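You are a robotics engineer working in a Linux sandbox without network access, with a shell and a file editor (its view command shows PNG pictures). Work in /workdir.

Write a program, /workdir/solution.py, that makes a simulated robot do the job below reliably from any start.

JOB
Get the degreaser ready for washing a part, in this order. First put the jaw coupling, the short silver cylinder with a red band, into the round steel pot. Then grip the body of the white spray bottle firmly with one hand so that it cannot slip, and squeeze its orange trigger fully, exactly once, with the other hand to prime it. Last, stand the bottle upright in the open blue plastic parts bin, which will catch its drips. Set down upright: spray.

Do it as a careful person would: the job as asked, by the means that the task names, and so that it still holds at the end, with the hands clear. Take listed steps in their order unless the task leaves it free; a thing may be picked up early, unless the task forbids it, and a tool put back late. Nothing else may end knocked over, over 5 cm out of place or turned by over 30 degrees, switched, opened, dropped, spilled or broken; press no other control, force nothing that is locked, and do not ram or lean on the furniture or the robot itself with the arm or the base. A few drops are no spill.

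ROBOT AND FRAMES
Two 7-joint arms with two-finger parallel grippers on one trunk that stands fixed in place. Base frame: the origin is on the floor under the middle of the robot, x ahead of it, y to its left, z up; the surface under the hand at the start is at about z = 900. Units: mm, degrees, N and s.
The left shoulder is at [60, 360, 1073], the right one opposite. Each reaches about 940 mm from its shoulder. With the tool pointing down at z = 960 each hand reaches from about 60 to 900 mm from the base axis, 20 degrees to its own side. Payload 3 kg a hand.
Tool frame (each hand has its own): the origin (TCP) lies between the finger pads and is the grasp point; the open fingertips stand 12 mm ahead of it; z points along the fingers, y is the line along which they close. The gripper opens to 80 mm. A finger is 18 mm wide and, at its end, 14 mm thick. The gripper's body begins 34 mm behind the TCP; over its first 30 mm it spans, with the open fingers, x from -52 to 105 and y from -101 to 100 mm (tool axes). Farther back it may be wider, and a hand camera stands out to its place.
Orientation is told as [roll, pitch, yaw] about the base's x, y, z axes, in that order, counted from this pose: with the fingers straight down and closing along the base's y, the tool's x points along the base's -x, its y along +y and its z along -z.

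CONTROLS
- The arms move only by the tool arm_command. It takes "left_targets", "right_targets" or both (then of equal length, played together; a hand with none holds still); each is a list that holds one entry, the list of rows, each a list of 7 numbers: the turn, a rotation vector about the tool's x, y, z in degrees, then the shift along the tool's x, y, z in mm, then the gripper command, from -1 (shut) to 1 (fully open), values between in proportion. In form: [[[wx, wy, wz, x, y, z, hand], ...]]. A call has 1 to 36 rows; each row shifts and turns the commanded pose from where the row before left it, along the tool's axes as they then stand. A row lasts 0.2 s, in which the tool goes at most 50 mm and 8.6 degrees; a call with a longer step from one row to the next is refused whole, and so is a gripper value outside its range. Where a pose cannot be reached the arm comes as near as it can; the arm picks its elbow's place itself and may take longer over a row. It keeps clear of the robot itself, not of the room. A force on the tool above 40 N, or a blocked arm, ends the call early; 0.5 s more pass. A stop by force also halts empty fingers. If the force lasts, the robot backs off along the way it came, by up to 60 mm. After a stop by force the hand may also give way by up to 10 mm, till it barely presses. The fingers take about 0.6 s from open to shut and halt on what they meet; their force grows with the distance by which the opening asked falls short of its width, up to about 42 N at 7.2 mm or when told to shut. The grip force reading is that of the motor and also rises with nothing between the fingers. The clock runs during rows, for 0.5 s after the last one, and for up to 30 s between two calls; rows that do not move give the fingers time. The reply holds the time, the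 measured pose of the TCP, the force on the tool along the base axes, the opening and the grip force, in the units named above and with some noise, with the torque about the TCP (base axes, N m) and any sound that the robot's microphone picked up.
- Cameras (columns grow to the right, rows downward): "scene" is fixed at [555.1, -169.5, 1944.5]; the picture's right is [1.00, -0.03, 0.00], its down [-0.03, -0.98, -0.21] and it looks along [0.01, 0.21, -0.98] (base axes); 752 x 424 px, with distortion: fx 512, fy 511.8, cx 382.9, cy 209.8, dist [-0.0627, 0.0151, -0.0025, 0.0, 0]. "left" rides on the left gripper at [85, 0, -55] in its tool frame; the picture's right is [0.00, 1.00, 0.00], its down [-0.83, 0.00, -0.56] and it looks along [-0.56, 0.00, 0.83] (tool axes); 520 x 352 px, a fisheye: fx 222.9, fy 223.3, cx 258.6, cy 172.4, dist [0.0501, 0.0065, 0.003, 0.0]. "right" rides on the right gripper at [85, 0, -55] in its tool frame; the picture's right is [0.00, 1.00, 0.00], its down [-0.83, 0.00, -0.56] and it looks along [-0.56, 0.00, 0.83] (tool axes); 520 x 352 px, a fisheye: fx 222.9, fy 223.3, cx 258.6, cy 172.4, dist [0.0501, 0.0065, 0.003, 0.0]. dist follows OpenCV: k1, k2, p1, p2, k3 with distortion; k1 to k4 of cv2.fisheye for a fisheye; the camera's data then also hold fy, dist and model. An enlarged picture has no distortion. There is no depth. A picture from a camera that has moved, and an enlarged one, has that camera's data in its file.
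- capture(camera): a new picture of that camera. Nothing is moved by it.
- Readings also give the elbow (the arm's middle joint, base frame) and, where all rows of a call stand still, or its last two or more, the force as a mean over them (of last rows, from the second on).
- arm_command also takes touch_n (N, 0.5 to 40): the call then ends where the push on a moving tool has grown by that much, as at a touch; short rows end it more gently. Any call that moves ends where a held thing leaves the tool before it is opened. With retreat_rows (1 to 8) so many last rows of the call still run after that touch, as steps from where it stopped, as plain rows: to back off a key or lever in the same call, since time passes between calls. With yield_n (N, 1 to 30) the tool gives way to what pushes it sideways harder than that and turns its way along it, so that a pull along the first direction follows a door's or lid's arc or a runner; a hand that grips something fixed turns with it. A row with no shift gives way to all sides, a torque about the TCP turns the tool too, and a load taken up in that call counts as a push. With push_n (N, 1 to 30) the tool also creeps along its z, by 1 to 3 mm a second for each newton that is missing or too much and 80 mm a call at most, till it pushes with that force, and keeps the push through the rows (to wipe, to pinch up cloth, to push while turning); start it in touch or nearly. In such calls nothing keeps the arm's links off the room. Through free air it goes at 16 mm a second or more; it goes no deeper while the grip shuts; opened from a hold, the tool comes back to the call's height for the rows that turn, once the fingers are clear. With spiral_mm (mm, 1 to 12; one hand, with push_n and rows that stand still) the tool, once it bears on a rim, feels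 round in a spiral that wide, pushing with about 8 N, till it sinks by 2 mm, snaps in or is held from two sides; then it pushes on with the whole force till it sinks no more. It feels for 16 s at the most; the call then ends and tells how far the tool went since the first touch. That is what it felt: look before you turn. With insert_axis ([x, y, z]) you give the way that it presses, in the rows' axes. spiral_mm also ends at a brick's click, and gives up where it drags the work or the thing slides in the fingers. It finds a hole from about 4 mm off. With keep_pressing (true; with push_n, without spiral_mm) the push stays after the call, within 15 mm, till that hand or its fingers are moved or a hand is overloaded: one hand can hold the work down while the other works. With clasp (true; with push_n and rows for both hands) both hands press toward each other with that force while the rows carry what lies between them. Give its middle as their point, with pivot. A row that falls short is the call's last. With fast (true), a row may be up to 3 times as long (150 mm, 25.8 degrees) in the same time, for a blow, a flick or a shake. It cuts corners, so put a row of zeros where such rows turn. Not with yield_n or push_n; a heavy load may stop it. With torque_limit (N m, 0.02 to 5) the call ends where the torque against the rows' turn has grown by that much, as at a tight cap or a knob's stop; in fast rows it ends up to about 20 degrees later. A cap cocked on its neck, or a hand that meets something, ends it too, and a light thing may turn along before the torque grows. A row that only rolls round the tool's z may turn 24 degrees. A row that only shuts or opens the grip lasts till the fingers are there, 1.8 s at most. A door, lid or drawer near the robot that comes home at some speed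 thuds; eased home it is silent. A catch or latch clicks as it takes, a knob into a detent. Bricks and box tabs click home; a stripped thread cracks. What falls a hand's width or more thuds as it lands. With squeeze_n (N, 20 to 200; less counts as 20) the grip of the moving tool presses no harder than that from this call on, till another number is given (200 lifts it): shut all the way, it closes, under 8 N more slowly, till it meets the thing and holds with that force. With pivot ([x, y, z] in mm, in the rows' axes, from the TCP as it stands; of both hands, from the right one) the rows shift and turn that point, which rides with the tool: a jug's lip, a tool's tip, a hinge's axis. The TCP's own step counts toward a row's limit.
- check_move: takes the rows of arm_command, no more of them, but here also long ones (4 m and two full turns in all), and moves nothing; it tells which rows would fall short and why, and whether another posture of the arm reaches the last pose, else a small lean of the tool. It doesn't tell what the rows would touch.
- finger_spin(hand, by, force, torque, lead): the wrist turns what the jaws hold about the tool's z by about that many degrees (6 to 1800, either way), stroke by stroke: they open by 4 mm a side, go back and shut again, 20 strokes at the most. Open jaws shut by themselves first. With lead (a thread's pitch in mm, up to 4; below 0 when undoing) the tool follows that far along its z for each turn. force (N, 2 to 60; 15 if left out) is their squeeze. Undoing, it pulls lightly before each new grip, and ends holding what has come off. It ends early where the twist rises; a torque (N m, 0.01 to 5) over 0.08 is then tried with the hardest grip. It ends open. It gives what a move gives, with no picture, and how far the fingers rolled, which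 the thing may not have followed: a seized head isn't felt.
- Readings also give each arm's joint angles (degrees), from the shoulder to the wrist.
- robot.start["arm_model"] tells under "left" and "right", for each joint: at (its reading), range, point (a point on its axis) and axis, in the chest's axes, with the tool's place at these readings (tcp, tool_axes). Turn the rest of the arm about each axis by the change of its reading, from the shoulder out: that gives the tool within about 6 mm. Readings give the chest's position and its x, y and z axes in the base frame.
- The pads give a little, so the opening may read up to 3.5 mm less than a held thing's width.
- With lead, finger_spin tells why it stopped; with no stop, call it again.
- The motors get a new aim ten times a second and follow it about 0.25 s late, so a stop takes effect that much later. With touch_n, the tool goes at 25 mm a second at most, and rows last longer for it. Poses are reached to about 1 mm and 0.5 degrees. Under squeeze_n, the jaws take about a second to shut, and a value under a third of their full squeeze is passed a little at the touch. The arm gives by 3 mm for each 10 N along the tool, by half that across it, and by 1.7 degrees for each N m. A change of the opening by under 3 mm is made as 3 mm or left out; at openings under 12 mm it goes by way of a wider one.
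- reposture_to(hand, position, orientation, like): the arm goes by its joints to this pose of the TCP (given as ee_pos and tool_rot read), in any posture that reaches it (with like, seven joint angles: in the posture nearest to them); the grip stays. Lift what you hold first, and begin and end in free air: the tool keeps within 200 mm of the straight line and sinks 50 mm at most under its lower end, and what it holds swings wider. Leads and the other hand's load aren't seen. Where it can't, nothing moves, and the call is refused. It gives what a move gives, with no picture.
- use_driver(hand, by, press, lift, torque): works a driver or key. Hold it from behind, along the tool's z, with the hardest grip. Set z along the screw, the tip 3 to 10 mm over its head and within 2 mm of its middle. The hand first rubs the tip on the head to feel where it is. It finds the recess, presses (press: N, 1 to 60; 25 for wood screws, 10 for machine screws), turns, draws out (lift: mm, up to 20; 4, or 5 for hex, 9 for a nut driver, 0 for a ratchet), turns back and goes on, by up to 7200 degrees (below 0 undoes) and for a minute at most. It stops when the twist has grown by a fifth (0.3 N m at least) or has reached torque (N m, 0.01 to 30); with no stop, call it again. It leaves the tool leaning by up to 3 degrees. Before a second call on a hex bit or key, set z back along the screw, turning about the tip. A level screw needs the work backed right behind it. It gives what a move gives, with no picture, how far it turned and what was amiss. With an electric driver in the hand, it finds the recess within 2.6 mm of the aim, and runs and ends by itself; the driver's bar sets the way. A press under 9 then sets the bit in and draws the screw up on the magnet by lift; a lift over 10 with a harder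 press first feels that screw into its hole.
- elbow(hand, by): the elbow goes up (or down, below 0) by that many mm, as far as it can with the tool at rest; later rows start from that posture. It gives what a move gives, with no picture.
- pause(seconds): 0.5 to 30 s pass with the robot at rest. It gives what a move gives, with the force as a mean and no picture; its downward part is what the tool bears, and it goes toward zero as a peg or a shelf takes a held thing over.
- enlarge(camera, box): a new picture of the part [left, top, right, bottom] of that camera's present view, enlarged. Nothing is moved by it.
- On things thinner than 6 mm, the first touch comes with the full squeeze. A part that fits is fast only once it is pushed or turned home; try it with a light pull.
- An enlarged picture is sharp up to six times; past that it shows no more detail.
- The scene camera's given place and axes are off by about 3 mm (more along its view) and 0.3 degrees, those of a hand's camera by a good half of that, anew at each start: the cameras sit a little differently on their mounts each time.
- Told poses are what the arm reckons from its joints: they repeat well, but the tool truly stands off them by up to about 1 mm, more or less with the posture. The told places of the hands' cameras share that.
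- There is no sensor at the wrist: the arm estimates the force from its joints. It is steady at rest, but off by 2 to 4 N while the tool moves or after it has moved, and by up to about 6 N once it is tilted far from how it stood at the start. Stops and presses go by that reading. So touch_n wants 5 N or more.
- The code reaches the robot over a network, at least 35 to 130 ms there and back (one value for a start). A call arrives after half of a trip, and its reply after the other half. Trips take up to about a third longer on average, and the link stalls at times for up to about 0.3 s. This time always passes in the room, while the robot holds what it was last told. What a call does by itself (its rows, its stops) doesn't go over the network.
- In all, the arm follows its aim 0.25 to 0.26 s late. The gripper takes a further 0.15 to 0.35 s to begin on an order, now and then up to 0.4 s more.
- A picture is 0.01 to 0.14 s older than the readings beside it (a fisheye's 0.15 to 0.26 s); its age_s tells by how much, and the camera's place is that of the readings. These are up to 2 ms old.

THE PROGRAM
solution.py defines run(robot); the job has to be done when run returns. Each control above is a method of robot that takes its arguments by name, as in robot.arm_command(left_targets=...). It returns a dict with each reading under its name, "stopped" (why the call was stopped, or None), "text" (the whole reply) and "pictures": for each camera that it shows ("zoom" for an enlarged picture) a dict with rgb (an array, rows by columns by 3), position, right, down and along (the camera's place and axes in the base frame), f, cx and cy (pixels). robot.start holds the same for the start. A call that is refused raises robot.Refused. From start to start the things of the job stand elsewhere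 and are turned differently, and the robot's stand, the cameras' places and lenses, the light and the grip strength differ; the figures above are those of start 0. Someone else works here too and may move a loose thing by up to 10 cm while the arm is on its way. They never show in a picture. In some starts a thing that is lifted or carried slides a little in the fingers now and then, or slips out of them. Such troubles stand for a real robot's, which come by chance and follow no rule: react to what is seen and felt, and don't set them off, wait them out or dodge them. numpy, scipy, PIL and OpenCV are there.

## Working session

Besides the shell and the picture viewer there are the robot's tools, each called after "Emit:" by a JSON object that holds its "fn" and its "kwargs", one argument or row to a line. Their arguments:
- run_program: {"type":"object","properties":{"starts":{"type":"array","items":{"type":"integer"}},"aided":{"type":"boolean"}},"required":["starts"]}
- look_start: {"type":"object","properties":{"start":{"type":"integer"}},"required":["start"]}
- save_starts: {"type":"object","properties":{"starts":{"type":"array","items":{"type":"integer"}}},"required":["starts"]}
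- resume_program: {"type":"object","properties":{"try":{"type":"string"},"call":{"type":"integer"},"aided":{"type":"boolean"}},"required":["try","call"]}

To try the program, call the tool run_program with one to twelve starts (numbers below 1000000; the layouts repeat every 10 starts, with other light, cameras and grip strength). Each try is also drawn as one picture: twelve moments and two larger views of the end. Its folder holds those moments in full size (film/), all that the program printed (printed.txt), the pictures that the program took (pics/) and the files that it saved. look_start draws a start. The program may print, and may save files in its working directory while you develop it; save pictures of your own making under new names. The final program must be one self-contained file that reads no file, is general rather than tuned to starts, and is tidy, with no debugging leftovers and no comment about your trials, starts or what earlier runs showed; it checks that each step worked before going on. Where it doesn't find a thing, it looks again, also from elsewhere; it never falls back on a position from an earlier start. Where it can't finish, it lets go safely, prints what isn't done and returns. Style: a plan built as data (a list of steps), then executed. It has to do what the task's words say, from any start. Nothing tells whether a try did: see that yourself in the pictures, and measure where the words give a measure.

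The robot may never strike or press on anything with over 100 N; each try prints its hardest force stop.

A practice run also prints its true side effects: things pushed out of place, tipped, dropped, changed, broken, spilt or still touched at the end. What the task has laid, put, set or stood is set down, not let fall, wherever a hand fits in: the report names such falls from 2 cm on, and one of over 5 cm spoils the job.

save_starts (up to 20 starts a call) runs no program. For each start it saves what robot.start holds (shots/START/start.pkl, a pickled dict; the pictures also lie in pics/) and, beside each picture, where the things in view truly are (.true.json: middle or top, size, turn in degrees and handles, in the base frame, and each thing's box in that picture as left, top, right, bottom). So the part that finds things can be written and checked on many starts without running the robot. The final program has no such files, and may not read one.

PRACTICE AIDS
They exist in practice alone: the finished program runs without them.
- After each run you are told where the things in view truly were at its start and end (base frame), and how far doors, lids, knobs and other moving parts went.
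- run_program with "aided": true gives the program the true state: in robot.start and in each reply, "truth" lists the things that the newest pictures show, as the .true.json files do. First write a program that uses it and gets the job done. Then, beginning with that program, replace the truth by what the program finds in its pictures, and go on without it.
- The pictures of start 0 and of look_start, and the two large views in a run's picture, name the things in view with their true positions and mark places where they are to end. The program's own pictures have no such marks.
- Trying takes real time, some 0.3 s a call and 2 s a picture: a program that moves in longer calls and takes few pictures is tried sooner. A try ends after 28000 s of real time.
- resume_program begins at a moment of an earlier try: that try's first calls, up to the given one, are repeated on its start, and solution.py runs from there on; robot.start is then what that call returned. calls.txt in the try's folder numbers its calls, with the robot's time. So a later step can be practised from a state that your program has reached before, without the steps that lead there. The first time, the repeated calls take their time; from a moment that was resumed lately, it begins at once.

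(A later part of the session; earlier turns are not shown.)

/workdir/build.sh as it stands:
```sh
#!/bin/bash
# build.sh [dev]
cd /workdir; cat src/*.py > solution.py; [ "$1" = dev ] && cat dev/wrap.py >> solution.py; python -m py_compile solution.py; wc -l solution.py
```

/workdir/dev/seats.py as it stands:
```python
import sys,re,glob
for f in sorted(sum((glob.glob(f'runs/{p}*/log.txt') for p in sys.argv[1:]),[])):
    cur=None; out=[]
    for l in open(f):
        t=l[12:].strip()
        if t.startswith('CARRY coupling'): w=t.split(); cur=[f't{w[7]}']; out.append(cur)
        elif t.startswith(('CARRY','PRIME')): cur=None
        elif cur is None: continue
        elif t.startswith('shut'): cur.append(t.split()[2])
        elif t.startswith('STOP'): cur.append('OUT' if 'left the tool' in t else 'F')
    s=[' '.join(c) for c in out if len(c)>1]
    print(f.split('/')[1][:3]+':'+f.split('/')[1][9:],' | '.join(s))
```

Emit:
{"fn": "run_program", "kwargs": {
  "starts": [53,65,107,28,126,22,75,68,69,64],
  "aided": true
}}

```text
start 53: the program ran to its end; ended at 82 s after 51 calls; force stops 0; side effects: none; picture: runs/052_start53/film.png
truly, at the start (base frame, mm): jaw coupling middle [756.0, -225.0, 928.0], turned -11.0 degrees; oil pot middle [569.0, 132.0, 940.0], turned -155.0 degrees; degreaser spray middle [799.0, 96.0, 1035.0], turned -8.0 degrees; degreaser spray trigger middle [762.0, 101.0, 1125.0], turned to -0.0 degrees (shut 0.0, open 20.0); blue parts bin top [908.0, 296.0, 904.0], turned 2.0 degrees; housing blank middle [400.0, 220.0, 915.0], turned -93.0 degrees; housing blank middle [400.0, -20.0, 915.0], turned -79.0 degrees; sponge middle [420.0, -220.0, 916.0]; housing blank middle [400.0, 100.0, 915.0], turned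 -86.0 degrees; belt pulley middle [650.0, -234.0, 915.0], turned -93.0 degrees
truly, at the end (base frame, mm): jaw coupling middle [569.0, 132.0, 934.0], turned 60.0 degrees; oil pot middle [569.0, 132.0, 940.0], turned -155.0 degrees; degreaser spray middle [799.0, 96.0, 1035.0], turned -8.0 degrees; degreaser spray trigger middle [762.0, 101.0, 1125.0], turned to -0.0 degrees (shut 0.0, open 20.0); blue parts bin top [908.0, 296.0, 904.0], turned 2.0 degrees; bow shackle middle [400.0, -506.0, 910.0], turned -93.0 degrees; housing blank middle [400.0, 220.0, 915.0], turned -93.0 degrees; bow shackle middle [520.0, -506.0, 910.0], turned -86.0 degrees; sponge middle [420.0, -220.0, 916.0]
truly, parts that move: degreaser spray trigger turns from 0 (shut) to 20 (open) degrees: -0 at the start, -0 to -0 on the way, -0 at the end; main bench screw drawer slides from 0 (shut) to 400 (open) mm: 0 at the start, 0 to 0 on the way, 0 at the end
Done: put the jaw coupling into the pot

start 65: the program ran to its end; ended at 121 s after 72 calls; force stops 0; side effects: none; picture: runs/052_start65/film.png
truly, at the start (base frame, mm): jaw coupling middle [633.0, -123.0, 928.0], turned -78.0 degrees; oil pot middle [642.0, 31.0, 940.0], turned 53.0 degrees; degreaser spray middle [758.0, -119.0, 1035.0], turned -178.0 degrees; degreaser spray trigger middle [795.0, -118.0, 1125.0], turned to -0.0 degrees (shut 0.0, open 20.0); blue parts bin top [812.0, 240.0, 904.0], turned -160.0 degrees; sponge middle [420.0, -220.0, 916.0]; belt pulley middle [650.0, -406.0, 915.0], turned -93.0 degrees; housing blank middle [400.0, 220.0, 915.0], turned -93.0 degrees; blue parts bin middle [812.0, 240.0, 945.0], turned -160.0 degrees; housing blank middle [400.0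, 100.0, 915.0], turned -86.0 degrees; bow shackle middle [520.0, -506.0, 910.0], turned -86.0 degrees; bow shackle middle [400.0, -506.0, 910.0], turned -93.0 degrees; housing blank middle [400.0, -20.0, 915.0], turned -79.0 degrees; hand file middle [800.0, -500.0, 911.0], turned -93.0 degrees
truly, at the end (base frame, mm): jaw coupling middle [640.0, 32.0, 934.0], turned -90.0 degrees; oil pot middle [642.0, 31.0, 940.0], turned 53.0 degrees; degreaser spray middle [758.0, -119.0, 1035.0], turned -178.0 degrees; degreaser spray trigger middle [795.0, -118.0, 1125.0], turned to -0.0 degrees (shut 0.0, open 20.0); blue parts bin top [812.0, 240.0, 904.0], turned -160.0 degrees; bow shackle middle [400.0, -506.0, 910.0], turned -93.0 degrees; housing blank middle [400.0, 220.0, 915.0], turned -93.0 degrees; bow shackle middle [520.0, -506.0, 910.0], turned -86.0 degrees; sponge middle [420.0, -220.0, 916.0]
truly, parts that move: degreaser spray trigger turns from 0 (shut) to 20 (open) degrees: -0 at the start, -0 to -0 on the way, -0 at the end; main bench screw drawer slides from 0 (shut) to 400 (open) mm: 0 at the start, 0 to 0 on the way, 0 at the end
Setback: the coupling is no longer where it was
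Done: put the jaw coupling into the pot

start 107: the program ran to its end; ended at 175 s after 95 calls; force stops 0; side effects: none; picture: runs/052_start107/film.png
truly, at the start (base frame, mm): jaw coupling middle [749.0, -318.0, 928.0], turned -164.0 degrees; oil pot middle [695.0, -194.0, 940.0], turned -6.0 degrees; degreaser spray middle [574.0, -213.0, 1035.0], turned 121.0 degrees; degreaser spray trigger middle [593.0, -245.0, 1125.0], turned to -0.0 degrees (shut 0.0, open 20.0); blue parts bin top [718.0, 249.0, 904.0], turned 144.0 degrees; bow shackle middle [520.0, -506.0, 910.0], turned -86.0 degrees; bow shackle middle [400.0, -506.0, 910.0], turned -93.0 degrees; belt pulley middle [650.0, -472.0, 915.0], turned -93.0 degrees; housing blank middle [400.0, 100.0, 915.0], turned -86.0 degrees; housing blank middle [400.0, -20.0, 915.0], turned -79.0 degrees; sponge middle [420.0, -220.0, 916.0]; blue parts bin middle [718.0, 249.0, 945.0], turned 144.0 degrees; housing blank middle [400.0, 220.0, 915.0], turned -93.0 degrees; sanding block middle [620.0, -700.0, 915.0], turned 0.0 degrees; hand file middle [800.0, -500.0, 911.0], turned -93.0 degrees
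truly, at the end (base frame, mm): jaw coupling middle [694.0, -194.0, 934.0], turned 166.0 degrees; oil pot middle [695.0, -193.0, 940.0], turned -6.0 degrees; degreaser spray middle [526.0, 69.0, 1035.0], turned 86.0 degrees; degreaser spray trigger middle [524.0, 32.0, 1125.0], turned to -0.0 degrees (shut 0.0, open 20.0); blue parts bin top [718.0, 249.0, 904.0], turned 144.0 degrees; bow shackle middle [400.0, -506.0, 910.0], turned -93.0 degrees; housing blank middle [400.0, 220.0, 915.0], turned -93.0 degrees; bow shackle middle [520.0, -506.0, 910.0], turned -86.0 degrees; sponge middle [420.0, -220.0, 916.0]
truly, parts that move: degreaser spray trigger turns from 0 (shut) to 20 (open) degrees: -0 at the start, -0 to -0 on the way, -0 at the end; main bench screw drawer slides from 0 (shut) to 400 (open) mm: 0 at the start, 0 to 0 on the way, 0 at the end; main bench gauge drawer slides from 0 (shut) to 400 (open) mm: 0 at the start, 0 to 0 on the way, 0 at the end
Done: put the jaw coupling into the pot

start 28: the program ran to its end; ended at 92 s after 57 calls; force stops 0; side effects: none; picture: runs/052_start28/film.png
truly, at the start (base frame, mm): jaw coupling middle [649.0, 133.0, 928.0], turned -96.0 degrees; oil pot middle [611.0, 271.0, 940.0], turned -123.0 degrees; degreaser spray middle [756.0, 94.0, 1035.0], turned -146.0 degrees; degreaser spray trigger middle [787.0, 115.0, 1125.0], turned to -0.0 degrees (shut 0.0, open 20.0); blue parts bin top [874.0, 326.0, 904.0], turned -112.0 degrees; sponge middle [470.0, -170.0, 916.0]; housing blank middle [450.0, 30.0, 915.0], turned -79.0 degrees; housing blank middle [450.0, 270.0, 915.0], turned -93.0 degrees; belt pulley middle [700.0, -166.0, 915.0], turned -93.0 degrees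; housing blank middle [450.0, 150.0, 915.0], turned -86.0 degrees
truly, at the end (base frame, mm): jaw coupling middle [605.0, 278.0, 934.0], turned -127.0 degrees; oil pot middle [610.0, 272.0, 940.0], turned -123.0 degrees; degreaser spray middle [756.0, 94.0, 1035.0], turned -146.0 degrees; degreaser spray trigger middle [787.0, 115.0, 1125.0], turned to -0.0 degrees (shut 0.0, open 20.0); blue parts bin top [874.0, 326.0, 904.0], turned -112.0 degrees; bow shackle middle [450.0, -456.0, 910.0], turned -93.0 degrees; housing blank middle [450.0, 270.0, 915.0], turned -93.0 degrees
truly, parts that move: degreaser spray trigger turns from 0 (shut) to 20 (open) degrees: -0 at the start, -0 to -0 on the way, -0 at the end; main bench screw drawer slides from 0 (shut) to 400 (open) mm: 0 at the start, 0 to 0 on the way, 0 at the end
Done: put the jaw coupling into the pot

start 126: the program ran to its end; ended at 77 s after 47 calls; force stops 0; side effects: none; picture: runs/052_start126/film.png
truly, at the start (base frame, mm): jaw coupling middle [773.0, -247.0, 928.0], turned -154.0 degrees; oil pot middle [523.0, -22.0, 940.0], turned 19.0 degrees; degreaser spray middle [721.0, 122.0, 1035.0], turned -177.0 degrees; degreaser spray trigger middle [758.0, 124.0, 1125.0], turned to -0.0 degrees (shut 0.0, open 20.0); blue parts bin top [502.0, 312.0, 904.0], turned -168.0 degrees; blue parts bin middle [502.0, 312.0, 945.0], turned -168.0 degrees; sponge middle [370.0, -220.0, 916.0]; housing blank middle [350.0, -20.0, 915.0], turned -79.0 degrees; belt pulley middle [600.0, -261.0, 915.0], turned -93.0 degrees; housing blank middle [350.0, 100.0, 915.0], turned -86.0 degrees; housing blank middle [350.0, 220.0, 915.0], turned -93.0 degrees
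truly, at the end (base frame, mm): jaw coupling middle [520.0, -21.0, 934.0], turned -135.0 degrees; oil pot middle [522.0, -21.0, 940.0], turned 19.0 degrees; degreaser spray middle [721.0, 122.0, 1035.0], turned -177.0 degrees; degreaser spray trigger middle [758.0, 124.0, 1125.0], turned to -0.0 degrees (shut 0.0, open 20.0); blue parts bin top [502.0, 312.0, 904.0], turned -168.0 degrees; bow shackle middle [350.0, -506.0, 910.0], turned -93.0 degrees; bow shackle middle [470.0, -506.0, 910.0], turned -86.0 degrees; housing blank middle [350.0, 220.0, 915.0], turned -93.0 degrees; sponge middle [370.0, -220.0, 916.0]; blue parts bin middle [502.0, 312.0, 945.0], turned -168.0 degrees
truly, parts that move: degreaser spray trigger turns from 0 (shut) to 20 (open) degrees: -0 at the start, -0 to -0 on the way, -0 at the end
Done: put the jaw coupling into the pot

start 22: the program ran to its end; ended at 93 s after 55 calls; force stops 0; side effects: none; picture: runs/052_start22/film.png
truly, at the start (base frame, mm): jaw coupling middle [705.0, -166.0, 928.0], turned -61.0 degrees; oil pot middle [559.0, 322.0, 940.0], turned 90.0 degrees; degreaser spray middle [818.0, -140.0, 1035.0], turned -99.0 degrees; degreaser spray trigger middle [824.0, -103.0, 1125.0], turned to -0.0 degrees (shut 0.0, open 20.0); blue parts bin top [702.0, 117.0, 904.0], turned -20.0 degrees; housing blank middle [350.0, 150.0, 915.0], turned -86.0 degrees; housing blank middle [350.0, 270.0, 915.0], turned -93.0 degrees; belt pulley middle [600.0, -321.0, 915.0], turned -93.0 degrees; blue parts bin middle [702.0, 117.0, 945.0], turned -20.0 degrees; housing blank middle [350.0, 30.0, 915.0], turned -79.0 degrees; sponge middle [370.0, -170.0, 916.0]; bow shackle middle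 [470.0, -456.0, 910.0], turned -86.0 degrees; hand file middle [750.0, -450.0, 911.0], turned -93.0 degrees; bow shackle middle [350.0, -456.0, 910.0], turned -93.0 degrees
truly, at the end (base frame, mm): jaw coupling middle [558.0, 323.0, 934.0], turned 0.0 degrees; oil pot middle [559.0, 322.0, 940.0], turned 90.0 degrees; degreaser spray middle [818.0, -140.0, 1035.0], turned -99.0 degrees; degreaser spray trigger middle [824.0, -103.0, 1125.0], turned to -0.0 degrees (shut 0.0, open 20.0); blue parts bin top [702.0, 117.0, 904.0], turned -20.0 degrees; bow shackle middle [350.0, -456.0, 910.0], turned -93.0 degrees; housing blank middle [350.0, 270.0, 915.0], turned -93.0 degrees; bow shackle middle [470.0, -456.0, 910.0], turned -86.0 degrees
truly, parts that move: degreaser spray trigger turns from 0 (shut) to 20 (open) degrees: -0 at the start, -0 to -0 on the way, -0 at the end
Done: put the jaw coupling into the pot

start 75: the program ran to its end; ended at 100 s after 61 calls; force stops 0; side effects: none; picture: runs/052_start75/film.png
truly, at the start (base frame, mm): jaw coupling middle [633.0, -123.0, 928.0], turned -78.0 degrees; oil pot middle [642.0, 31.0, 940.0], turned 53.0 degrees; degreaser spray middle [758.0, -119.0, 1035.0], turned -178.0 degrees; degreaser spray trigger middle [795.0, -118.0, 1125.0], turned to -0.0 degrees (shut 0.0, open 20.0); blue parts bin top [812.0, 240.0, 904.0], turned -160.0 degrees; sponge middle [420.0, -220.0, 916.0]; belt pulley middle [650.0, -406.0, 915.0], turned -93.0 degrees; housing blank middle [400.0, 220.0, 915.0], turned -93.0 degrees; housing blank middle [400.0, -20.0, 915.0], turned -79.0 degrees; housing blank middle [400.0, 100.0, 915.0], turned -86.0 degrees; bow shackle middle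 [520.0, -506.0, 910.0], turned -86.0 degrees; bow shackle middle [400.0, -506.0, 910.0], turned -93.0 degrees
truly, at the end (base frame, mm): jaw coupling middle [638.0, 21.0, 934.0], turned -119.0 degrees; oil pot middle [641.0, 28.0, 940.0], turned 53.0 degrees; degreaser spray middle [758.0, -119.0, 1035.0], turned -178.0 degrees; degreaser spray trigger middle [795.0, -118.0, 1125.0], turned to -0.0 degrees (shut 0.0, open 20.0); blue parts bin top [812.0, 240.0, 904.0], turned -160.0 degrees; bow shackle middle [400.0, -506.0, 910.0], turned -93.0 degrees; housing blank middle [400.0, 220.0, 915.0], turned -93.0 degrees; bow shackle middle [520.0, -506.0, 910.0], turned -86.0 degrees; sponge middle [420.0, -220.0, 916.0]
truly, parts that move: degreaser spray trigger turns from 0 (shut) to 20 (open) degrees: -0 at the start, -0 to -0 on the way, -0 at the end; main bench screw drawer slides from 0 (shut) to 400 (open) mm: 0 at the start, 0 to 0 on the way, 0 at the end
Done: put the jaw coupling into the pot

start 68: the program ran to its end; ended at 98 s after 57 calls; force stops 0; side effects: none; picture: runs/052_start68/film.png
truly, at the start (base frame, mm): jaw coupling middle [649.0, 133.0, 928.0], turned -96.0 degrees; oil pot middle [611.0, 271.0, 940.0], turned -123.0 degrees; degreaser spray middle [756.0, 94.0, 1035.0], turned -146.0 degrees; degreaser spray trigger middle [787.0, 115.0, 1125.0], turned to -0.0 degrees (shut 0.0, open 20.0); blue parts bin top [874.0, 326.0, 904.0], turned -112.0 degrees; housing blank middle [450.0, 270.0, 915.0], turned -93.0 degrees; housing blank middle [450.0, 150.0, 915.0], turned -86.0 degrees; housing blank middle [450.0, 30.0, 915.0], turned -79.0 degrees; sponge middle [470.0, -170.0, 916.0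]
truly, at the end (base frame, mm): jaw coupling middle [614.0, 266.0, 934.0], turned -132.0 degrees; oil pot middle [611.0, 271.0, 940.0], turned -123.0 degrees; degreaser spray middle [756.0, 94.0, 1035.0], turned -146.0 degrees; degreaser spray trigger middle [787.0, 115.0, 1125.0], turned to -0.0 degrees (shut 0.0, open 20.0); blue parts bin top [874.0, 326.0, 904.0], turned -112.0 degrees; bow shackle middle [450.0, -456.0, 910.0], turned -93.0 degrees; housing blank middle [450.0, 270.0, 915.0], turned -93.0 degrees
truly, parts that move: degreaser spray trigger turns from 0 (shut) to 20 (open) degrees: -0 at the start, -0 to -0 on the way, -0 at the end; main bench screw drawer slides from 0 (shut) to 400 (open) mm: 0 at the start, 0 to 0 on the way, 0 at the end
Done: put the jaw coupling into the pot

start 69: the program ran to its end; ended at 94 s after 52 calls; force stops 0; side effects: none; picture: runs/052_start69/film.png
truly, at the start (base frame, mm): jaw coupling middle [770.0, -253.0, 928.0], turned -48.0 degrees; oil pot middle [469.0, 163.0, 940.0], turned 77.0 degrees; degreaser spray middle [706.0, -118.0, 1035.0], turned -170.0 degrees; degreaser spray trigger middle [743.0, -111.0, 1125.0], turned to -0.0 degrees (shut 0.0, open 20.0); blue parts bin top [675.0, 209.0, 904.0], turned -15.0 degrees; belt pulley middle [600.0, -253.0, 915.0], turned -93.0 degrees; sponge middle [370.0, -270.0, 916.0]; housing blank middle [350.0, 170.0, 915.0], turned -93.0 degrees; blue parts bin middle [675.0, 209.0, 945.0], turned -15.0 degrees; housing blank middle [350.0, -70.0, 915.0], turned -79.0 degrees; housing blank middle [350.0, 50.0, 915.0], turned -86.0 degrees; bow shackle middle [470.0, -556.0, 910.0], turned -86.0 degrees
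truly, at the end (base frame, mm): jaw coupling middle [470.0, 163.0, 934.0], turned 32.0 degrees; oil pot middle [471.0, 162.0, 940.0], turned 81.0 degrees; degreaser spray middle [706.0, -118.0, 1035.0], turned -170.0 degrees; degreaser spray trigger middle [743.0, -111.0, 1125.0], turned to -0.0 degrees (shut 0.0, open 20.0); blue parts bin top [675.0, 209.0, 904.0], turned -15.0 degrees; bow shackle middle [350.0, -556.0, 910.0], turned -93.0 degrees; sponge middle [370.0, -270.0, 916.0]; bow shackle middle [470.0, -556.0, 910.0], turned -86.0 degrees
truly, parts that move: degreaser spray trigger turns from 0 (shut) to 20 (open) degrees: -0 at the start, -0 to -0 on the way, -0 at the end
Done: put the jaw coupling into the pot

start 64: the program ran to its end; ended at 114 s after 73 calls; force stops 0; side effects: none; picture: runs/052_start64/film.png
truly, at the start (base frame, mm): jaw coupling middle [713.0, -268.0, 928.0], turned -34.0 degrees; oil pot middle [631.0, -39.0, 940.0], turned -26.0 degrees; degreaser spray middle [792.0, -142.0, 1035.0], turned -75.0 degrees; degreaser spray trigger middle [783.0, -106.0, 1125.0], turned to -0.0 degrees (shut 0.0, open 20.0); blue parts bin top [849.0, 167.0, 904.0], turned 77.0 degrees; belt pulley middle [600.0, -399.0, 915.0], turned -93.0 degrees; blue parts bin middle [849.0, 167.0, 945.0], turned 77.0 degrees; hand file middle [750.0, -500.0, 911.0], turned -93.0 degrees; housing blank middle [350.0, 100.0, 915.0], turned -86.0 degrees; housing blank middle [350.0, 220.0, 915.0], turned -93.0 degrees; bow shackle middle [470.0, -506.0, 910.0], turned -86.0 degrees
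truly, at the end (base frame, mm): jaw coupling middle [634.0, -46.0, 934.0], turned -30.0 degrees; oil pot middle [629.0, -41.0, 940.0], turned -26.0 degrees; degreaser spray middle [792.0, -142.0, 1035.0], turned -75.0 degrees; degreaser spray trigger middle [783.0, -106.0, 1125.0], turned to -0.0 degrees (shut 0.0, open 20.0); blue parts bin top [849.0, 167.0, 904.0], turned 77.0 degrees; bow shackle middle [350.0, -506.0, 910.0], turned -93.0 degrees; bow shackle middle [470.0, -506.0, 910.0], turned -86.0 degrees; housing blank middle [350.0, 220.0, 915.0], turned -93.0 degrees; sponge middle [370.0, -220.0, 916.0]
truly, parts that move: degreaser spray trigger turns from 0 (shut) to 20 (open) degrees: -0 at the start, -0 to -0 on the way, -0 at the end
Setback: the coupling is no longer where it was
Done: put the jaw coupling into the pot
```

```bash
cd /workdir; ./build.sh; python3 dev/seats.py 052; python3 dev/slips.py 052 | grep slid; for s in 28 75 68; do echo == $s; grep -E "inhand|shut|STOP|heard|feel" runs/052_start$s/log.txt | cut -c1-110; done; cp solution.py solution_final_v4.py
```

```text
1530 solution.py
052:107 t90 53.8 38.2
052:126 t90 38.0
052:22 t75 52.0 38.0
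052:28 t90 53.0 53.8 39.8
052:53 t90 38.1
052:64 t90 38.0
052:65 t90 53.6 38.0
052:68 t90 53.0 53.6 38.9
052:69 t75 53.5 38.0
052:75 t90 52.4 53.6 52.8 38.4
== 28
[ 19    32] feel left left 1.0 z 950.3 w 80.0 [0.9, 0.2, 1.2]
[ 22    35]   inhand [-2.0, 0.0, -22.0, 0.0] z 950.3 w 53.0
[ 22    35] shut left 53.0 32.3
[ 26    42] shut left 53.8 32.0
[ 30    49]   inhand [-12.0, -1.0, -22.0, 0.0] z 950.5 w 39.8
[ 30    49] shut left 39.8 31.5
[ 41    71] feel left left 0.8 z 969.7 w 39.7 [-0.3, -1.1, -4.1]
== 75
[ 19    33] feel right left 0.5 z 949.6 w 80.0 [-0.2, -0.7, 1.9]
[ 22    36]   inhand [-1.0, 0.0, -22.0, 0.0] z 949.7 w 52.4
[ 22    36] shut right 52.4 43.8
[ 26    43] shut right 53.6 44.1
[ 30    50] shut right 52.8 43.7
[ 34    57]   inhand [-10.0, 0.0, -22.0, 0.0] z 949.8 w 38.4
[ 34    57] shut right 38.4 44.1
[ 45    79] feel right left 0.3 z 967.9 w 38.0 [-0.8, -1.9, -4.9]
== 68
[ 19    34] feel left left 0.7 z 949.4 w 80.0 [-1.3, -0.9, 0.8]
[ 22    38]   inhand [2.0, 0.0, -22.0, 0.0] z 949.6 w 53.0
[ 22    38] shut left 53.0 34.0
[ 26    45] shut left 53.6 34.2
[ 30    52]   inhand [10.0, 1.0, -21.0, 0.0] z 949.3 w 38.9
[ 30    52] shut left 38.9 30.2
[ 31    55]   inhand [10.0, 0.0, -22.0, 2.0] z 1060.7 w 38.0
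[ 41    75] feel left left 0.9 z 967.7 w 38.0 [-2.1, 1.6, -2.2]
```

Emit:
{"fn": "run_program", "kwargs": {
  "starts": [160,161,162,163,164,165,166,167,168,169,171,172]
}}

```text
start 160: the program ran to its end; ended at 329 s after 189 calls; force stops 0; side effects: none; picture: runs/053_start160/film.png
truly, at the start (base frame, mm): jaw coupling middle [775.0, -229.0, 928.0], turned 113.0 degrees; oil pot middle [574.0, 49.0, 940.0], turned -29.0 degrees; degreaser spray middle [752.0, 116.0, 1035.0], turned 1.0 degrees; degreaser spray trigger middle [715.0, 115.0, 1125.0], turned to -0.0 degrees (shut 0.0, open 20.0); blue parts bin top [635.0, 256.0, 904.0], turned -98.0 degrees; housing blank middle [400.0, 220.0, 915.0], turned -93.0 degrees; blue parts bin middle [635.0, 256.0, 945.0], turned -98.0 degrees; sponge middle [420.0, -220.0, 916.0]; housing blank middle [400.0, 100.0, 915.0], turned -86.0 degrees; housing blank middle [400.0, -20.0, 915.0], turned -79.0 degrees; belt pulley middle [591.0, -320.0, 915.0], turned -93.0 degrees
truly, at the end (base frame, mm): jaw coupling middle [576.0, 46.0, 934.0], turned 134.0 degrees; oil pot middle [575.0, 47.0, 940.0], turned -29.0 degrees; degreaser spray middle [632.0, 256.0, 1039.0], turned -29.0 degrees; degreaser spray trigger middle [600.0, 274.0, 1129.0], turned to -0.0 degrees (shut 0.0, open 20.0); bow shackle middle [400.0, -506.0, 910.0], turned -93.0 degrees; housing blank middle [400.0, 220.0, 915.0], turned -93.0 degrees; bow shackle middle [520.0, -506.0, 910.0], turned -86.0 degrees; sponge middle [420.0, -220.0, 916.0]
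truly, parts that move: degreaser spray trigger turns from 0 (shut) to 20 (open) degrees: -0 at the start, -0 to 20 on the way, -0 at the end; main bench screw drawer slides from 0 (shut) to 400 (open) mm: 0 at the start, 0 to 0 on the way, 0 at the end
Done: put the jaw coupling into the pot
Done: hold the bottle and squeeze its trigger once
Done: stand the bottle in the bin

start 161: the program ran to its end; ended at 335 s after 191 calls; force stops 0; side effects: none; picture: runs/053_start161/film.png
truly, at the start (base frame, mm): jaw coupling middle [690.0, -462.0, 928.0], turned 85.0 degrees; oil pot middle [616.0, -112.0, 940.0], turned -19.0 degrees; degreaser spray middle [796.0, -220.0, 1035.0], turned 179.0 degrees; degreaser spray trigger middle [833.0, -221.0, 1125.0], turned to -0.0 degrees (shut 0.0, open 20.0); blue parts bin top [626.0, 244.0, 904.0], turned 126.0 degrees; blue parts bin middle [626.0, 244.0, 945.0], turned 126.0 degrees; sponge middle [370.0, -270.0, 916.0]; belt pulley middle [600.0, -456.0, 915.0], turned -93.0 degrees; housing blank middle [350.0, 170.0, 915.0], turned -93.0 degrees; bow shackle middle [470.0, -556.0, 910.0], turned -86.0 degrees; housing blank middle [350.0, 50.0, 915.0], turned -86.0 degrees
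truly, at the end (base frame, mm): jaw coupling middle [614.0, -115.0, 934.0], turned 118.0 degrees; oil pot middle [616.0, -114.0, 940.0], turned -19.0 degrees; degreaser spray middle [627.0, 248.0, 1039.0], turned -136.0 degrees; degreaser spray trigger middle [653.0, 274.0, 1129.0], turned to -0.0 degrees (shut 0.0, open 20.0); bow shackle middle [350.0, -556.0, 910.0], turned -93.0 degrees; sponge middle [370.0, -270.0, 916.0]; bow shackle middle [470.0, -556.0, 910.0], turned -86.0 degrees
truly, parts that move: degreaser spray trigger turns from 0 (shut) to 20 (open) degrees: -0 at the start, -0 to 20 on the way, -0 at the end
Done: put the jaw coupling into the pot
Done: hold the bottle and squeeze its trigger once
Done: stand the bottle in the bin

start 162: the program ran to its end; ended at 373 s after 221 calls; force stops 0; side effects: none; picture: runs/053_start162/film.png
truly, at the start (base frame, mm): jaw coupling middle [705.0, -166.0, 928.0], turned -61.0 degrees; oil pot middle [559.0, 322.0, 940.0], turned 90.0 degrees; degreaser spray middle [818.0, -140.0, 1035.0], turned -99.0 degrees; degreaser spray trigger middle [824.0, -103.0, 1125.0], turned to -0.0 degrees (shut 0.0, open 20.0); blue parts bin top [702.0, 117.0, 904.0], turned -20.0 degrees; housing blank middle [350.0, 270.0, 915.0], turned -93.0 degrees; housing blank middle [350.0, 150.0, 915.0], turned -86.0 degrees; belt pulley middle [600.0, -321.0, 915.0], turned -93.0 degrees; housing blank middle [350.0, 30.0, 915.0], turned -79.0 degrees; bow shackle middle [470.0, -456.0, 910.0], turned -86.0 degrees; blue parts bin middle [702.0, 117.0, 945.0], turned -20.0 degrees; hand file middle [750.0, -450.0, 911.0], turned -93.0 degrees
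truly, at the end (base frame, mm): jaw coupling middle [559.0, 321.0, 934.0], turned 139.0 degrees; oil pot middle [560.0, 323.0, 940.0], turned 91.0 degrees; degreaser spray middle [705.0, 120.0, 1039.0], turned -82.0 degrees; degreaser spray trigger middle [700.0, 156.0, 1129.0], turned to -0.0 degrees (shut 0.0, open 20.0); blue parts bin top [702.0, 117.0, 904.0], turned -20.0 degrees; bow shackle middle [350.0, -456.0, 910.0], turned -93.0 degrees; housing blank middle [350.0, 270.0, 915.0], turned -93.0 degrees; bow shackle middle [470.0, -456.0, 910.0], turned -86.0 degrees
truly, parts that move: degreaser spray trigger turns from 0 (shut) to 20 (open) degrees: -0 at the start, -0 to 20 on the way, -0 at the end
Setback: the left hand was stopped in row 10 (left hand): the held thing left the tool; the commanded pose is now the measured one
Done: put the jaw coupling into the pot
Done: hold the bottle and squeeze its trigger once
Done: stand the bottle in the bin

start 163: the program ran to its end; ended at 451 s after 250 calls; force stops 0; side effects: none; picture: runs/053_start163/film.png
truly, at the start (base frame, mm): jaw coupling middle [756.0, -225.0, 928.0], turned -11.0 degrees; oil pot middle [569.0, 132.0, 940.0], turned -155.0 degrees; degreaser spray middle [799.0, 96.0, 1035.0], turned -8.0 degrees; degreaser spray trigger middle [762.0, 101.0, 1125.0], turned to -0.0 degrees (shut 0.0, open 20.0); blue parts bin top [908.0, 296.0, 904.0], turned 2.0 degrees; housing blank middle [400.0, 220.0, 915.0], turned -93.0 degrees; housing blank middle [400.0, 100.0, 915.0], turned -86.0 degrees; belt pulley middle [650.0, -234.0, 915.0], turned -93.0 degrees; sponge middle [420.0, -220.0, 916.0]; housing blank middle [400.0, -20.0, 915.0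], turned -79.0 degrees
truly, at the end (base frame, mm): jaw coupling middle [570.0, 129.0, 934.0], turned -1.0 degrees; oil pot middle [569.0, 132.0, 940.0], turned -156.0 degrees; degreaser spray middle [914.0, 292.0, 1039.0], turned 105.0 degrees; degreaser spray trigger middle [924.0, 257.0, 1129.0], turned to -0.0 degrees (shut 0.0, open 20.0); bow shackle middle [400.0, -506.0, 910.0], turned -93.0 degrees; housing blank middle [400.0, 220.0, 915.0], turned -93.0 degrees; bow shackle middle [520.0, -506.0, 910.0], turned -86.0 degrees; sponge middle [420.0, -220.0, 916.0]
truly, parts that move: degreaser spray trigger turns from 0 (shut) to 20 (open) degrees: -0 at the start, -0 to 20 on the way, -0 at the end; main bench screw drawer slides from 0 (shut) to 400 (open) mm: 0 at the start, 0 to 0 on the way, 0 at the end
Setback: the coupling is no longer where it was
Done: put the jaw coupling into the pot
Done: hold the bottle and squeeze its trigger once
Done: stand the bottle in the bin

start 164: the program ran to its end; ended at 334 s after 190 calls; force stops 0; side effects: none; picture: runs/053_start164/film.png
truly, at the start (base frame, mm): jaw coupling middle [713.0, -268.0, 928.0], turned -34.0 degrees; oil pot middle [631.0, -39.0, 940.0], turned -26.0 degrees; degreaser spray middle [792.0, -142.0, 1035.0], turned -75.0 degrees; degreaser spray trigger middle [783.0, -106.0, 1125.0], turned to -0.0 degrees (shut 0.0, open 20.0); blue parts bin top [849.0, 167.0, 904.0], turned 77.0 degrees; sponge middle [370.0, -220.0, 916.0]; belt pulley middle [600.0, -399.0, 915.0], turned -93.0 degrees; blue parts bin middle [849.0, 167.0, 945.0], turned 77.0 degrees; bow shackle middle [470.0, -506.0, 910.0], turned -86.0 degrees
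truly, at the end (base frame, mm): jaw coupling middle [632.0, -38.0, 934.0], turned 30.0 degrees; oil pot middle [631.0, -39.0, 940.0], turned -26.0 degrees; degreaser spray middle [845.0, 166.0, 1039.0], turned 9.0 degrees; degreaser spray trigger middle [809.0, 160.0, 1129.0], turned to -0.0 degrees (shut 0.0, open 20.0); bow shackle middle [350.0, -506.0, 910.0], turned -93.0 degrees; bow shackle middle [470.0, -506.0, 910.0], turned -86.0 degrees; housing blank middle [350.0, 220.0, 915.0], turned -93.0 degrees; sponge middle [370.0, -220.0, 916.0]
truly, parts that move: degreaser spray trigger turns from 0 (shut) to 20 (open) degrees: -0 at the start, -0 to 20 on the way, -0 at the end
Done: put the jaw coupling into the pot
Done: hold the bottle and squeeze its trigger once
Done: stand the bottle in the bin

start 165: the program ran to its end; ended at 350 s after 211 calls; force stops 0; side effects: none; picture: runs/053_start165/film.png
truly, at the start (base frame, mm): jaw coupling middle [633.0, -123.0, 928.0], turned -78.0 degrees; oil pot middle [642.0, 31.0, 940.0], turned 53.0 degrees; degreaser spray middle [758.0, -119.0, 1035.0], turned -178.0 degrees; degreaser spray trigger middle [795.0, -118.0, 1125.0], turned to -0.0 degrees (shut 0.0, open 20.0); blue parts bin top [812.0, 240.0, 904.0], turned -160.0 degrees; sponge middle [420.0, -220.0, 916.0]; belt pulley middle [650.0, -406.0, 915.0], turned -93.0 degrees; housing blank middle [400.0, 220.0, 915.0], turned -93.0 degrees; housing blank middle [400.0, -20.0, 915.0], turned -79.0 degrees; blue parts bin middle [812.0, 240.0, 945.0], turned -160.0 degrees; housing blank middle [400.0, 100.0, 915.0], turned -86.0 degrees
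truly, at the end (base frame, mm): jaw coupling middle [634.0, 25.0, 934.0], turned -45.0 degrees; oil pot middle [640.0, 30.0, 940.0], turned 54.0 degrees; degreaser spray middle [821.0, 240.0, 1039.0], turned 143.0 degrees; degreaser spray trigger middle [850.0, 218.0, 1129.0], turned to -0.0 degrees (shut 0.0, open 20.0); bow shackle middle [400.0, -506.0, 910.0], turned -93.0 degrees; housing blank middle [400.0, 220.0, 915.0], turned -93.0 degrees; bow shackle middle [520.0, -506.0, 910.0], turned -86.0 degrees; sponge middle [420.0, -220.0, 916.0]
truly, parts that move: degreaser spray trigger turns from 0 (shut) to 20 (open) degrees: -0 at the start, -0 to 20 on the way, -0 at the end; main bench screw drawer slides from 0 (shut) to 400 (open) mm: 0 at the start, 0 to 0 on the way, 0 at the end
Setback: the coupling is no longer where it was
Done: put the jaw coupling into the pot
Done: hold the bottle and squeeze its trigger once
Done: stand the bottle in the bin

start 166: the program ran to its end; ended at 329 s after 190 calls; force stops 0; side effects: none; picture: runs/053_start166/film.png
truly, at the start (base frame, mm): jaw coupling middle [773.0, -247.0, 928.0], turned -154.0 degrees; oil pot middle [523.0, -22.0, 940.0], turned 19.0 degrees; degreaser spray middle [721.0, 122.0, 1035.0], turned -177.0 degrees; degreaser spray trigger middle [758.0, 124.0, 1125.0], turned to -0.0 degrees (shut 0.0, open 20.0); blue parts bin top [502.0, 312.0, 904.0], turned -168.0 degrees; sponge middle [370.0, -220.0, 916.0]; blue parts bin middle [502.0, 312.0, 945.0], turned -168.0 degrees; housing blank middle [350.0, -20.0, 915.0], turned -79.0 degrees; belt pulley middle [600.0, -261.0, 915.0], turned -93.0 degrees; housing blank middle [350.0, 220.0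, 915.0], turned -93.0 degrees; housing blank middle [350.0, 100.0, 915.0], turned -86.0 degrees
truly, at the end (base frame, mm): jaw coupling middle [522.0, -25.0, 934.0], turned -136.0 degrees; oil pot middle [524.0, -23.0, 940.0], turned 18.0 degrees; degreaser spray middle [502.0, 317.0, 1039.0], turned -110.0 degrees; degreaser spray trigger middle [515.0, 352.0, 1129.0], turned to -0.0 degrees (shut 0.0, open 20.0); bow shackle middle [350.0, -506.0, 910.0], turned -93.0 degrees; bow shackle middle [470.0, -506.0, 910.0], turned -86.0 degrees; housing blank middle [350.0, 220.0, 915.0], turned -93.0 degrees; sponge middle [370.0, -220.0, 916.0]; blue parts bin middle [502.0, 312.0, 945.0], turned -168.0 degrees
truly, parts that move: degreaser spray trigger turns from 0 (shut) to 20 (open) degrees: -0 at the start, -0 to 20 on the way, -0 at the end
Done: put the jaw coupling into the pot
Done: hold the bottle and squeeze its trigger once
Done: stand the bottle in the bin

start 167: the program ran to its end; ended at 327 s after 196 calls; force stops 0; side effects: none; picture: runs/053_start167/film.png
truly, at the start (base frame, mm): jaw coupling middle [749.0, -318.0, 928.0], turned -164.0 degrees; oil pot middle [695.0, -194.0, 940.0], turned -6.0 degrees; degreaser spray middle [574.0, -213.0, 1035.0], turned 121.0 degrees; degreaser spray trigger middle [593.0, -245.0, 1125.0], turned to -0.0 degrees (shut 0.0, open 20.0); blue parts bin top [718.0, 249.0, 904.0], turned 144.0 degrees; housing blank middle [400.0, 100.0, 915.0], turned -86.0 degrees; bow shackle middle [520.0, -506.0, 910.0], turned -86.0 degrees; housing blank middle [400.0, -20.0, 915.0], turned -79.0 degrees; belt pulley middle [650.0, -472.0, 915.0], turned -93.0 degrees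; housing blank middle [400.0, 220.0, 915.0], turned -93.0 degrees; blue parts bin middle [718.0, 249.0, 945.0], turned 144.0 degrees; bow shackle middle [400.0, -506.0, 910.0], turned -93.0 degrees; sponge middle [420.0, -220.0, 916.0]; hand file middle [800.0, -500.0, 911.0], turned -93.0 degrees
truly, at the end (base frame, mm): jaw coupling middle [691.0, -195.0, 934.0], turned 166.0 degrees; oil pot middle [695.0, -195.0, 940.0], turned -6.0 degrees; degreaser spray middle [717.0, 243.0, 1039.0], turned 73.0 degrees; degreaser spray trigger middle [706.0, 208.0, 1129.0], turned to -0.0 degrees (shut 0.0, open 20.0); bow shackle middle [400.0, -506.0, 910.0], turned -93.0 degrees; housing blank middle [400.0, 220.0, 915.0], turned -93.0 degrees; bow shackle middle [520.0, -506.0, 910.0], turned -86.0 degrees; sponge middle [420.0, -220.0, 916.0]
truly, parts that move: degreaser spray trigger turns from 0 (shut) to 20 (open) degrees: -0 at the start, -0 to 20 on the way, -0 at the end; main bench screw drawer slides from 0 (shut) to 400 (open) mm: 0 at the start, 0 to 0 on the way, 0 at the end; main bench gauge drawer slides from 0 (shut) to 400 (open) mm: 0 at the start, 0 to 0 on the way, 0 at the end
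Done: put the jaw coupling into the pot
Done: hold the bottle and squeeze its trigger once
Done: stand the bottle in the bin

start 168: the program ran to its end; ended at 349 s after 201 calls; force stops 0; side effects: none; picture: runs/053_start168/film.png
truly, at the start (base frame, mm): jaw coupling middle [649.0, 133.0, 928.0], turned -96.0 degrees; oil pot middle [611.0, 271.0, 940.0], turned -123.0 degrees; degreaser spray middle [756.0, 94.0, 1035.0], turned -146.0 degrees; degreaser spray trigger middle [787.0, 115.0, 1125.0], turned to -0.0 degrees (shut 0.0, open 20.0); blue parts bin top [874.0, 326.0, 904.0], turned -112.0 degrees; housing blank middle [450.0, 270.0, 915.0], turned -93.0 degrees; housing blank middle [450.0, 150.0, 915.0], turned -86.0 degrees; housing blank middle [450.0, 30.0, 915.0], turned -79.0 degrees; sponge middle [470.0, -170.0, 916.0]; belt pulley middle [700.0, -166.0, 915.0], turned -93.0 degrees
truly, at the end (base frame, mm): jaw coupling middle [607.0, 270.0, 934.0], turned -133.0 degrees; oil pot middle [610.0, 270.0, 940.0], turned -122.0 degrees; degreaser spray middle [879.0, 314.0, 1039.0], turned 178.0 degrees; degreaser spray trigger middle [916.0, 313.0, 1129.0], turned to -0.0 degrees (shut 0.0, open 20.0); blue parts bin top [874.0, 326.0, 904.0], turned -112.0 degrees; bow shackle middle [450.0, -456.0, 910.0], turned -93.0 degrees; housing blank middle [450.0, 270.0, 915.0], turned -93.0 degrees
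truly, parts that move: degreaser spray trigger turns from 0 (shut) to 20 (open) degrees: -0 at the start, -0 to 20 on the way, -0 at the end; main bench screw drawer slides from 0 (shut) to 400 (open) mm: 0 at the start, 0 to 0 on the way, 0 at the end; main bench gauge drawer slides from 0 (shut) to 400 (open) mm: 0 at the start, 0 to 0 on the way, 0 at the end
Done: put the jaw coupling into the pot
Done: hold the bottle and squeeze its trigger once
Done: stand the bottle in the bin

start 169: the program ran to its end; ended at 339 s after 194 calls; force stops 0; side effects: none; picture: runs/053_start169/film.png
truly, at the start (base frame, mm): jaw coupling middle [770.0, -253.0, 928.0], turned -48.0 degrees; oil pot middle [469.0, 163.0, 940.0], turned 77.0 degrees; degreaser spray middle [706.0, -118.0, 1035.0], turned -170.0 degrees; degreaser spray trigger middle [743.0, -111.0, 1125.0], turned to -0.0 degrees (shut 0.0, open 20.0); blue parts bin top [675.0, 209.0, 904.0], turned -15.0 degrees; belt pulley middle [600.0, -253.0, 915.0], turned -93.0 degrees; sponge middle [370.0, -270.0, 916.0]; blue parts bin middle [675.0, 209.0, 945.0], turned -15.0 degrees; hand file middle [750.0, -550.0, 911.0], turned -93.0 degrees; housing blank middle [350.0, 170.0, 915.0], turned -93.0 degrees; housing blank middle [350.0, -70.0, 915.0], turned -79.0 degrees; bow shackle middle [470.0, -556.0, 910.0], turned -86.0 degrees; housing blank middle [350.0, 50.0, 915.0], turned -86.0 degrees
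truly, at the end (base frame, mm): jaw coupling middle [471.0, 165.0, 934.0], turned 31.0 degrees; oil pot middle [471.0, 162.0, 940.0], turned 78.0 degrees; degreaser spray middle [678.0, 216.0, 1039.0], turned -141.0 degrees; degreaser spray trigger middle [706.0, 240.0, 1129.0], turned to -0.0 degrees (shut 0.0, open 20.0); blue parts bin top [675.0, 209.0, 904.0], turned -15.0 degrees; bow shackle middle [350.0, -556.0, 910.0], turned -93.0 degrees; sponge middle [370.0, -270.0, 916.0]; bow shackle middle [470.0, -556.0, 910.0], turned -86.0 degrees
truly, parts that move: degreaser spray trigger turns from 0 (shut) to 20 (open) degrees: -0 at the start, -0 to 20 on the way, -0 at the end
Done: put the jaw coupling into the pot
Done: hold the bottle and squeeze its trigger once
Done: stand the bottle in the bin

start 171: the program ran to its end; ended at 363 s after 212 calls; force stops 0; side effects: none; picture: runs/053_start171/film.png
truly, at the start (base frame, mm): jaw coupling middle [690.0, -462.0, 928.0], turned 85.0 degrees; oil pot middle [616.0, -112.0, 940.0], turned -19.0 degrees; degreaser spray middle [796.0, -220.0, 1035.0], turned 179.0 degrees; degreaser spray trigger middle [833.0, -221.0, 1125.0], turned to -0.0 degrees (shut 0.0, open 20.0); blue parts bin top [626.0, 244.0, 904.0], turned 126.0 degrees; sponge middle [370.0, -270.0, 916.0]; blue parts bin middle [626.0, 244.0, 945.0], turned 126.0 degrees; housing blank middle [350.0, 50.0, 915.0], turned -86.0 degrees; housing blank middle [350.0, 170.0, 915.0], turned -93.0 degrees; housing blank middle [350.0, -70.0, 915.0], turned -79.0 degrees; belt pulley middle [600.0, -456.0, 915.0], turned -93.0 degrees; bow shackle middle [470.0, -556.0, 910.0], turned -86.0 degrees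; bow shackle middle [350.0, -556.0, 910.0], turned -93.0 degrees
truly, at the end (base frame, mm): jaw coupling middle [615.0, -112.0, 934.0], turned 132.0 degrees; oil pot middle [615.0, -112.0, 940.0], turned -20.0 degrees; degreaser spray middle [631.0, 247.0, 1039.0], turned -139.0 degrees; degreaser spray trigger middle [658.0, 271.0, 1129.0], turned to -0.0 degrees (shut 0.0, open 20.0); bow shackle middle [350.0, -556.0, 910.0], turned -93.0 degrees; sponge middle [370.0, -270.0, 916.0]; bow shackle middle [470.0, -556.0, 910.0], turned -86.0 degrees
truly, parts that move: degreaser spray trigger turns from 0 (shut) to 20 (open) degrees: -0 at the start, -0 to 20 on the way, -0 at the end
Setback: the coupling is no longer where it was
Done: put the jaw coupling into the pot
Done: hold the bottle and squeeze its trigger once
Done: stand the bottle in the bin

start 172: the program ran to its end; ended at 483 s after 292 calls; force stops 0; side effects: none; picture: runs/053_start172/film.png
truly, at the start (base frame, mm): jaw coupling middle [705.0, -166.0, 928.0], turned -61.0 degrees; oil pot middle [559.0, 322.0, 940.0], turned 90.0 degrees; degreaser spray middle [818.0, -140.0, 1035.0], turned -99.0 degrees; degreaser spray trigger middle [824.0, -103.0, 1125.0], turned to -0.0 degrees (shut 0.0, open 20.0); blue parts bin top [702.0, 117.0, 904.0], turned -20.0 degrees; blue parts bin middle [702.0, 117.0, 945.0], turned -20.0 degrees; housing blank middle [350.0, 270.0, 915.0], turned -93.0 degrees; housing blank middle [350.0, 150.0, 915.0], turned -86.0 degrees; sponge middle [370.0, -170.0, 916.0]; housing blank middle [350.0, 30.0, 915.0], turned -79.0 degrees; belt pulley middle [600.0, -321.0, 915.0], turned -93.0 degrees
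truly, at the end (base frame, mm): jaw coupling middle [558.0, 323.0, 934.0], turned 80.0 degrees; oil pot middle [559.0, 323.0, 940.0], turned 93.0 degrees; degreaser spray middle [706.0, 123.0, 1039.0], turned -81.0 degrees; degreaser spray trigger middle [700.0, 159.0, 1129.0], turned to -0.0 degrees (shut 0.0, open 20.0); blue parts bin top [702.0, 117.0, 904.0], turned -20.0 degrees; bow shackle middle [350.0, -456.0, 910.0], turned -93.0 degrees; housing blank middle [350.0, 270.0, 915.0], turned -93.0 degrees; bow shackle middle [470.0, -456.0, 910.0], turned -86.0 degrees
truly, parts that move: degreaser spray trigger turns from 0 (shut) to 20 (open) degrees: -0 at the start, -0 to 20 on the way, -0 at the end
Setback: the left hand was stopped in row 9 (left hand): the held thing left the tool; the commanded pose is now the measured one
While letting go: the left hand fell short of a pose
Setback: the left hand fell short of a pose
Setback: the left hand fell short of a pose
Setback: the left hand fell short of a pose
Setback: the left hand fell short of a pose
Setback: the coupling is no longer where it was
Setback: the right hand was stopped in row 6 (right hand): the held thing left the tool; the commanded pose is now the measured one
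Setback: the coupling has slipped out
Done: put the jaw coupling into the pot
Done: hold the bottle and squeeze its trigger once
Done: stand the bottle in the bin
```

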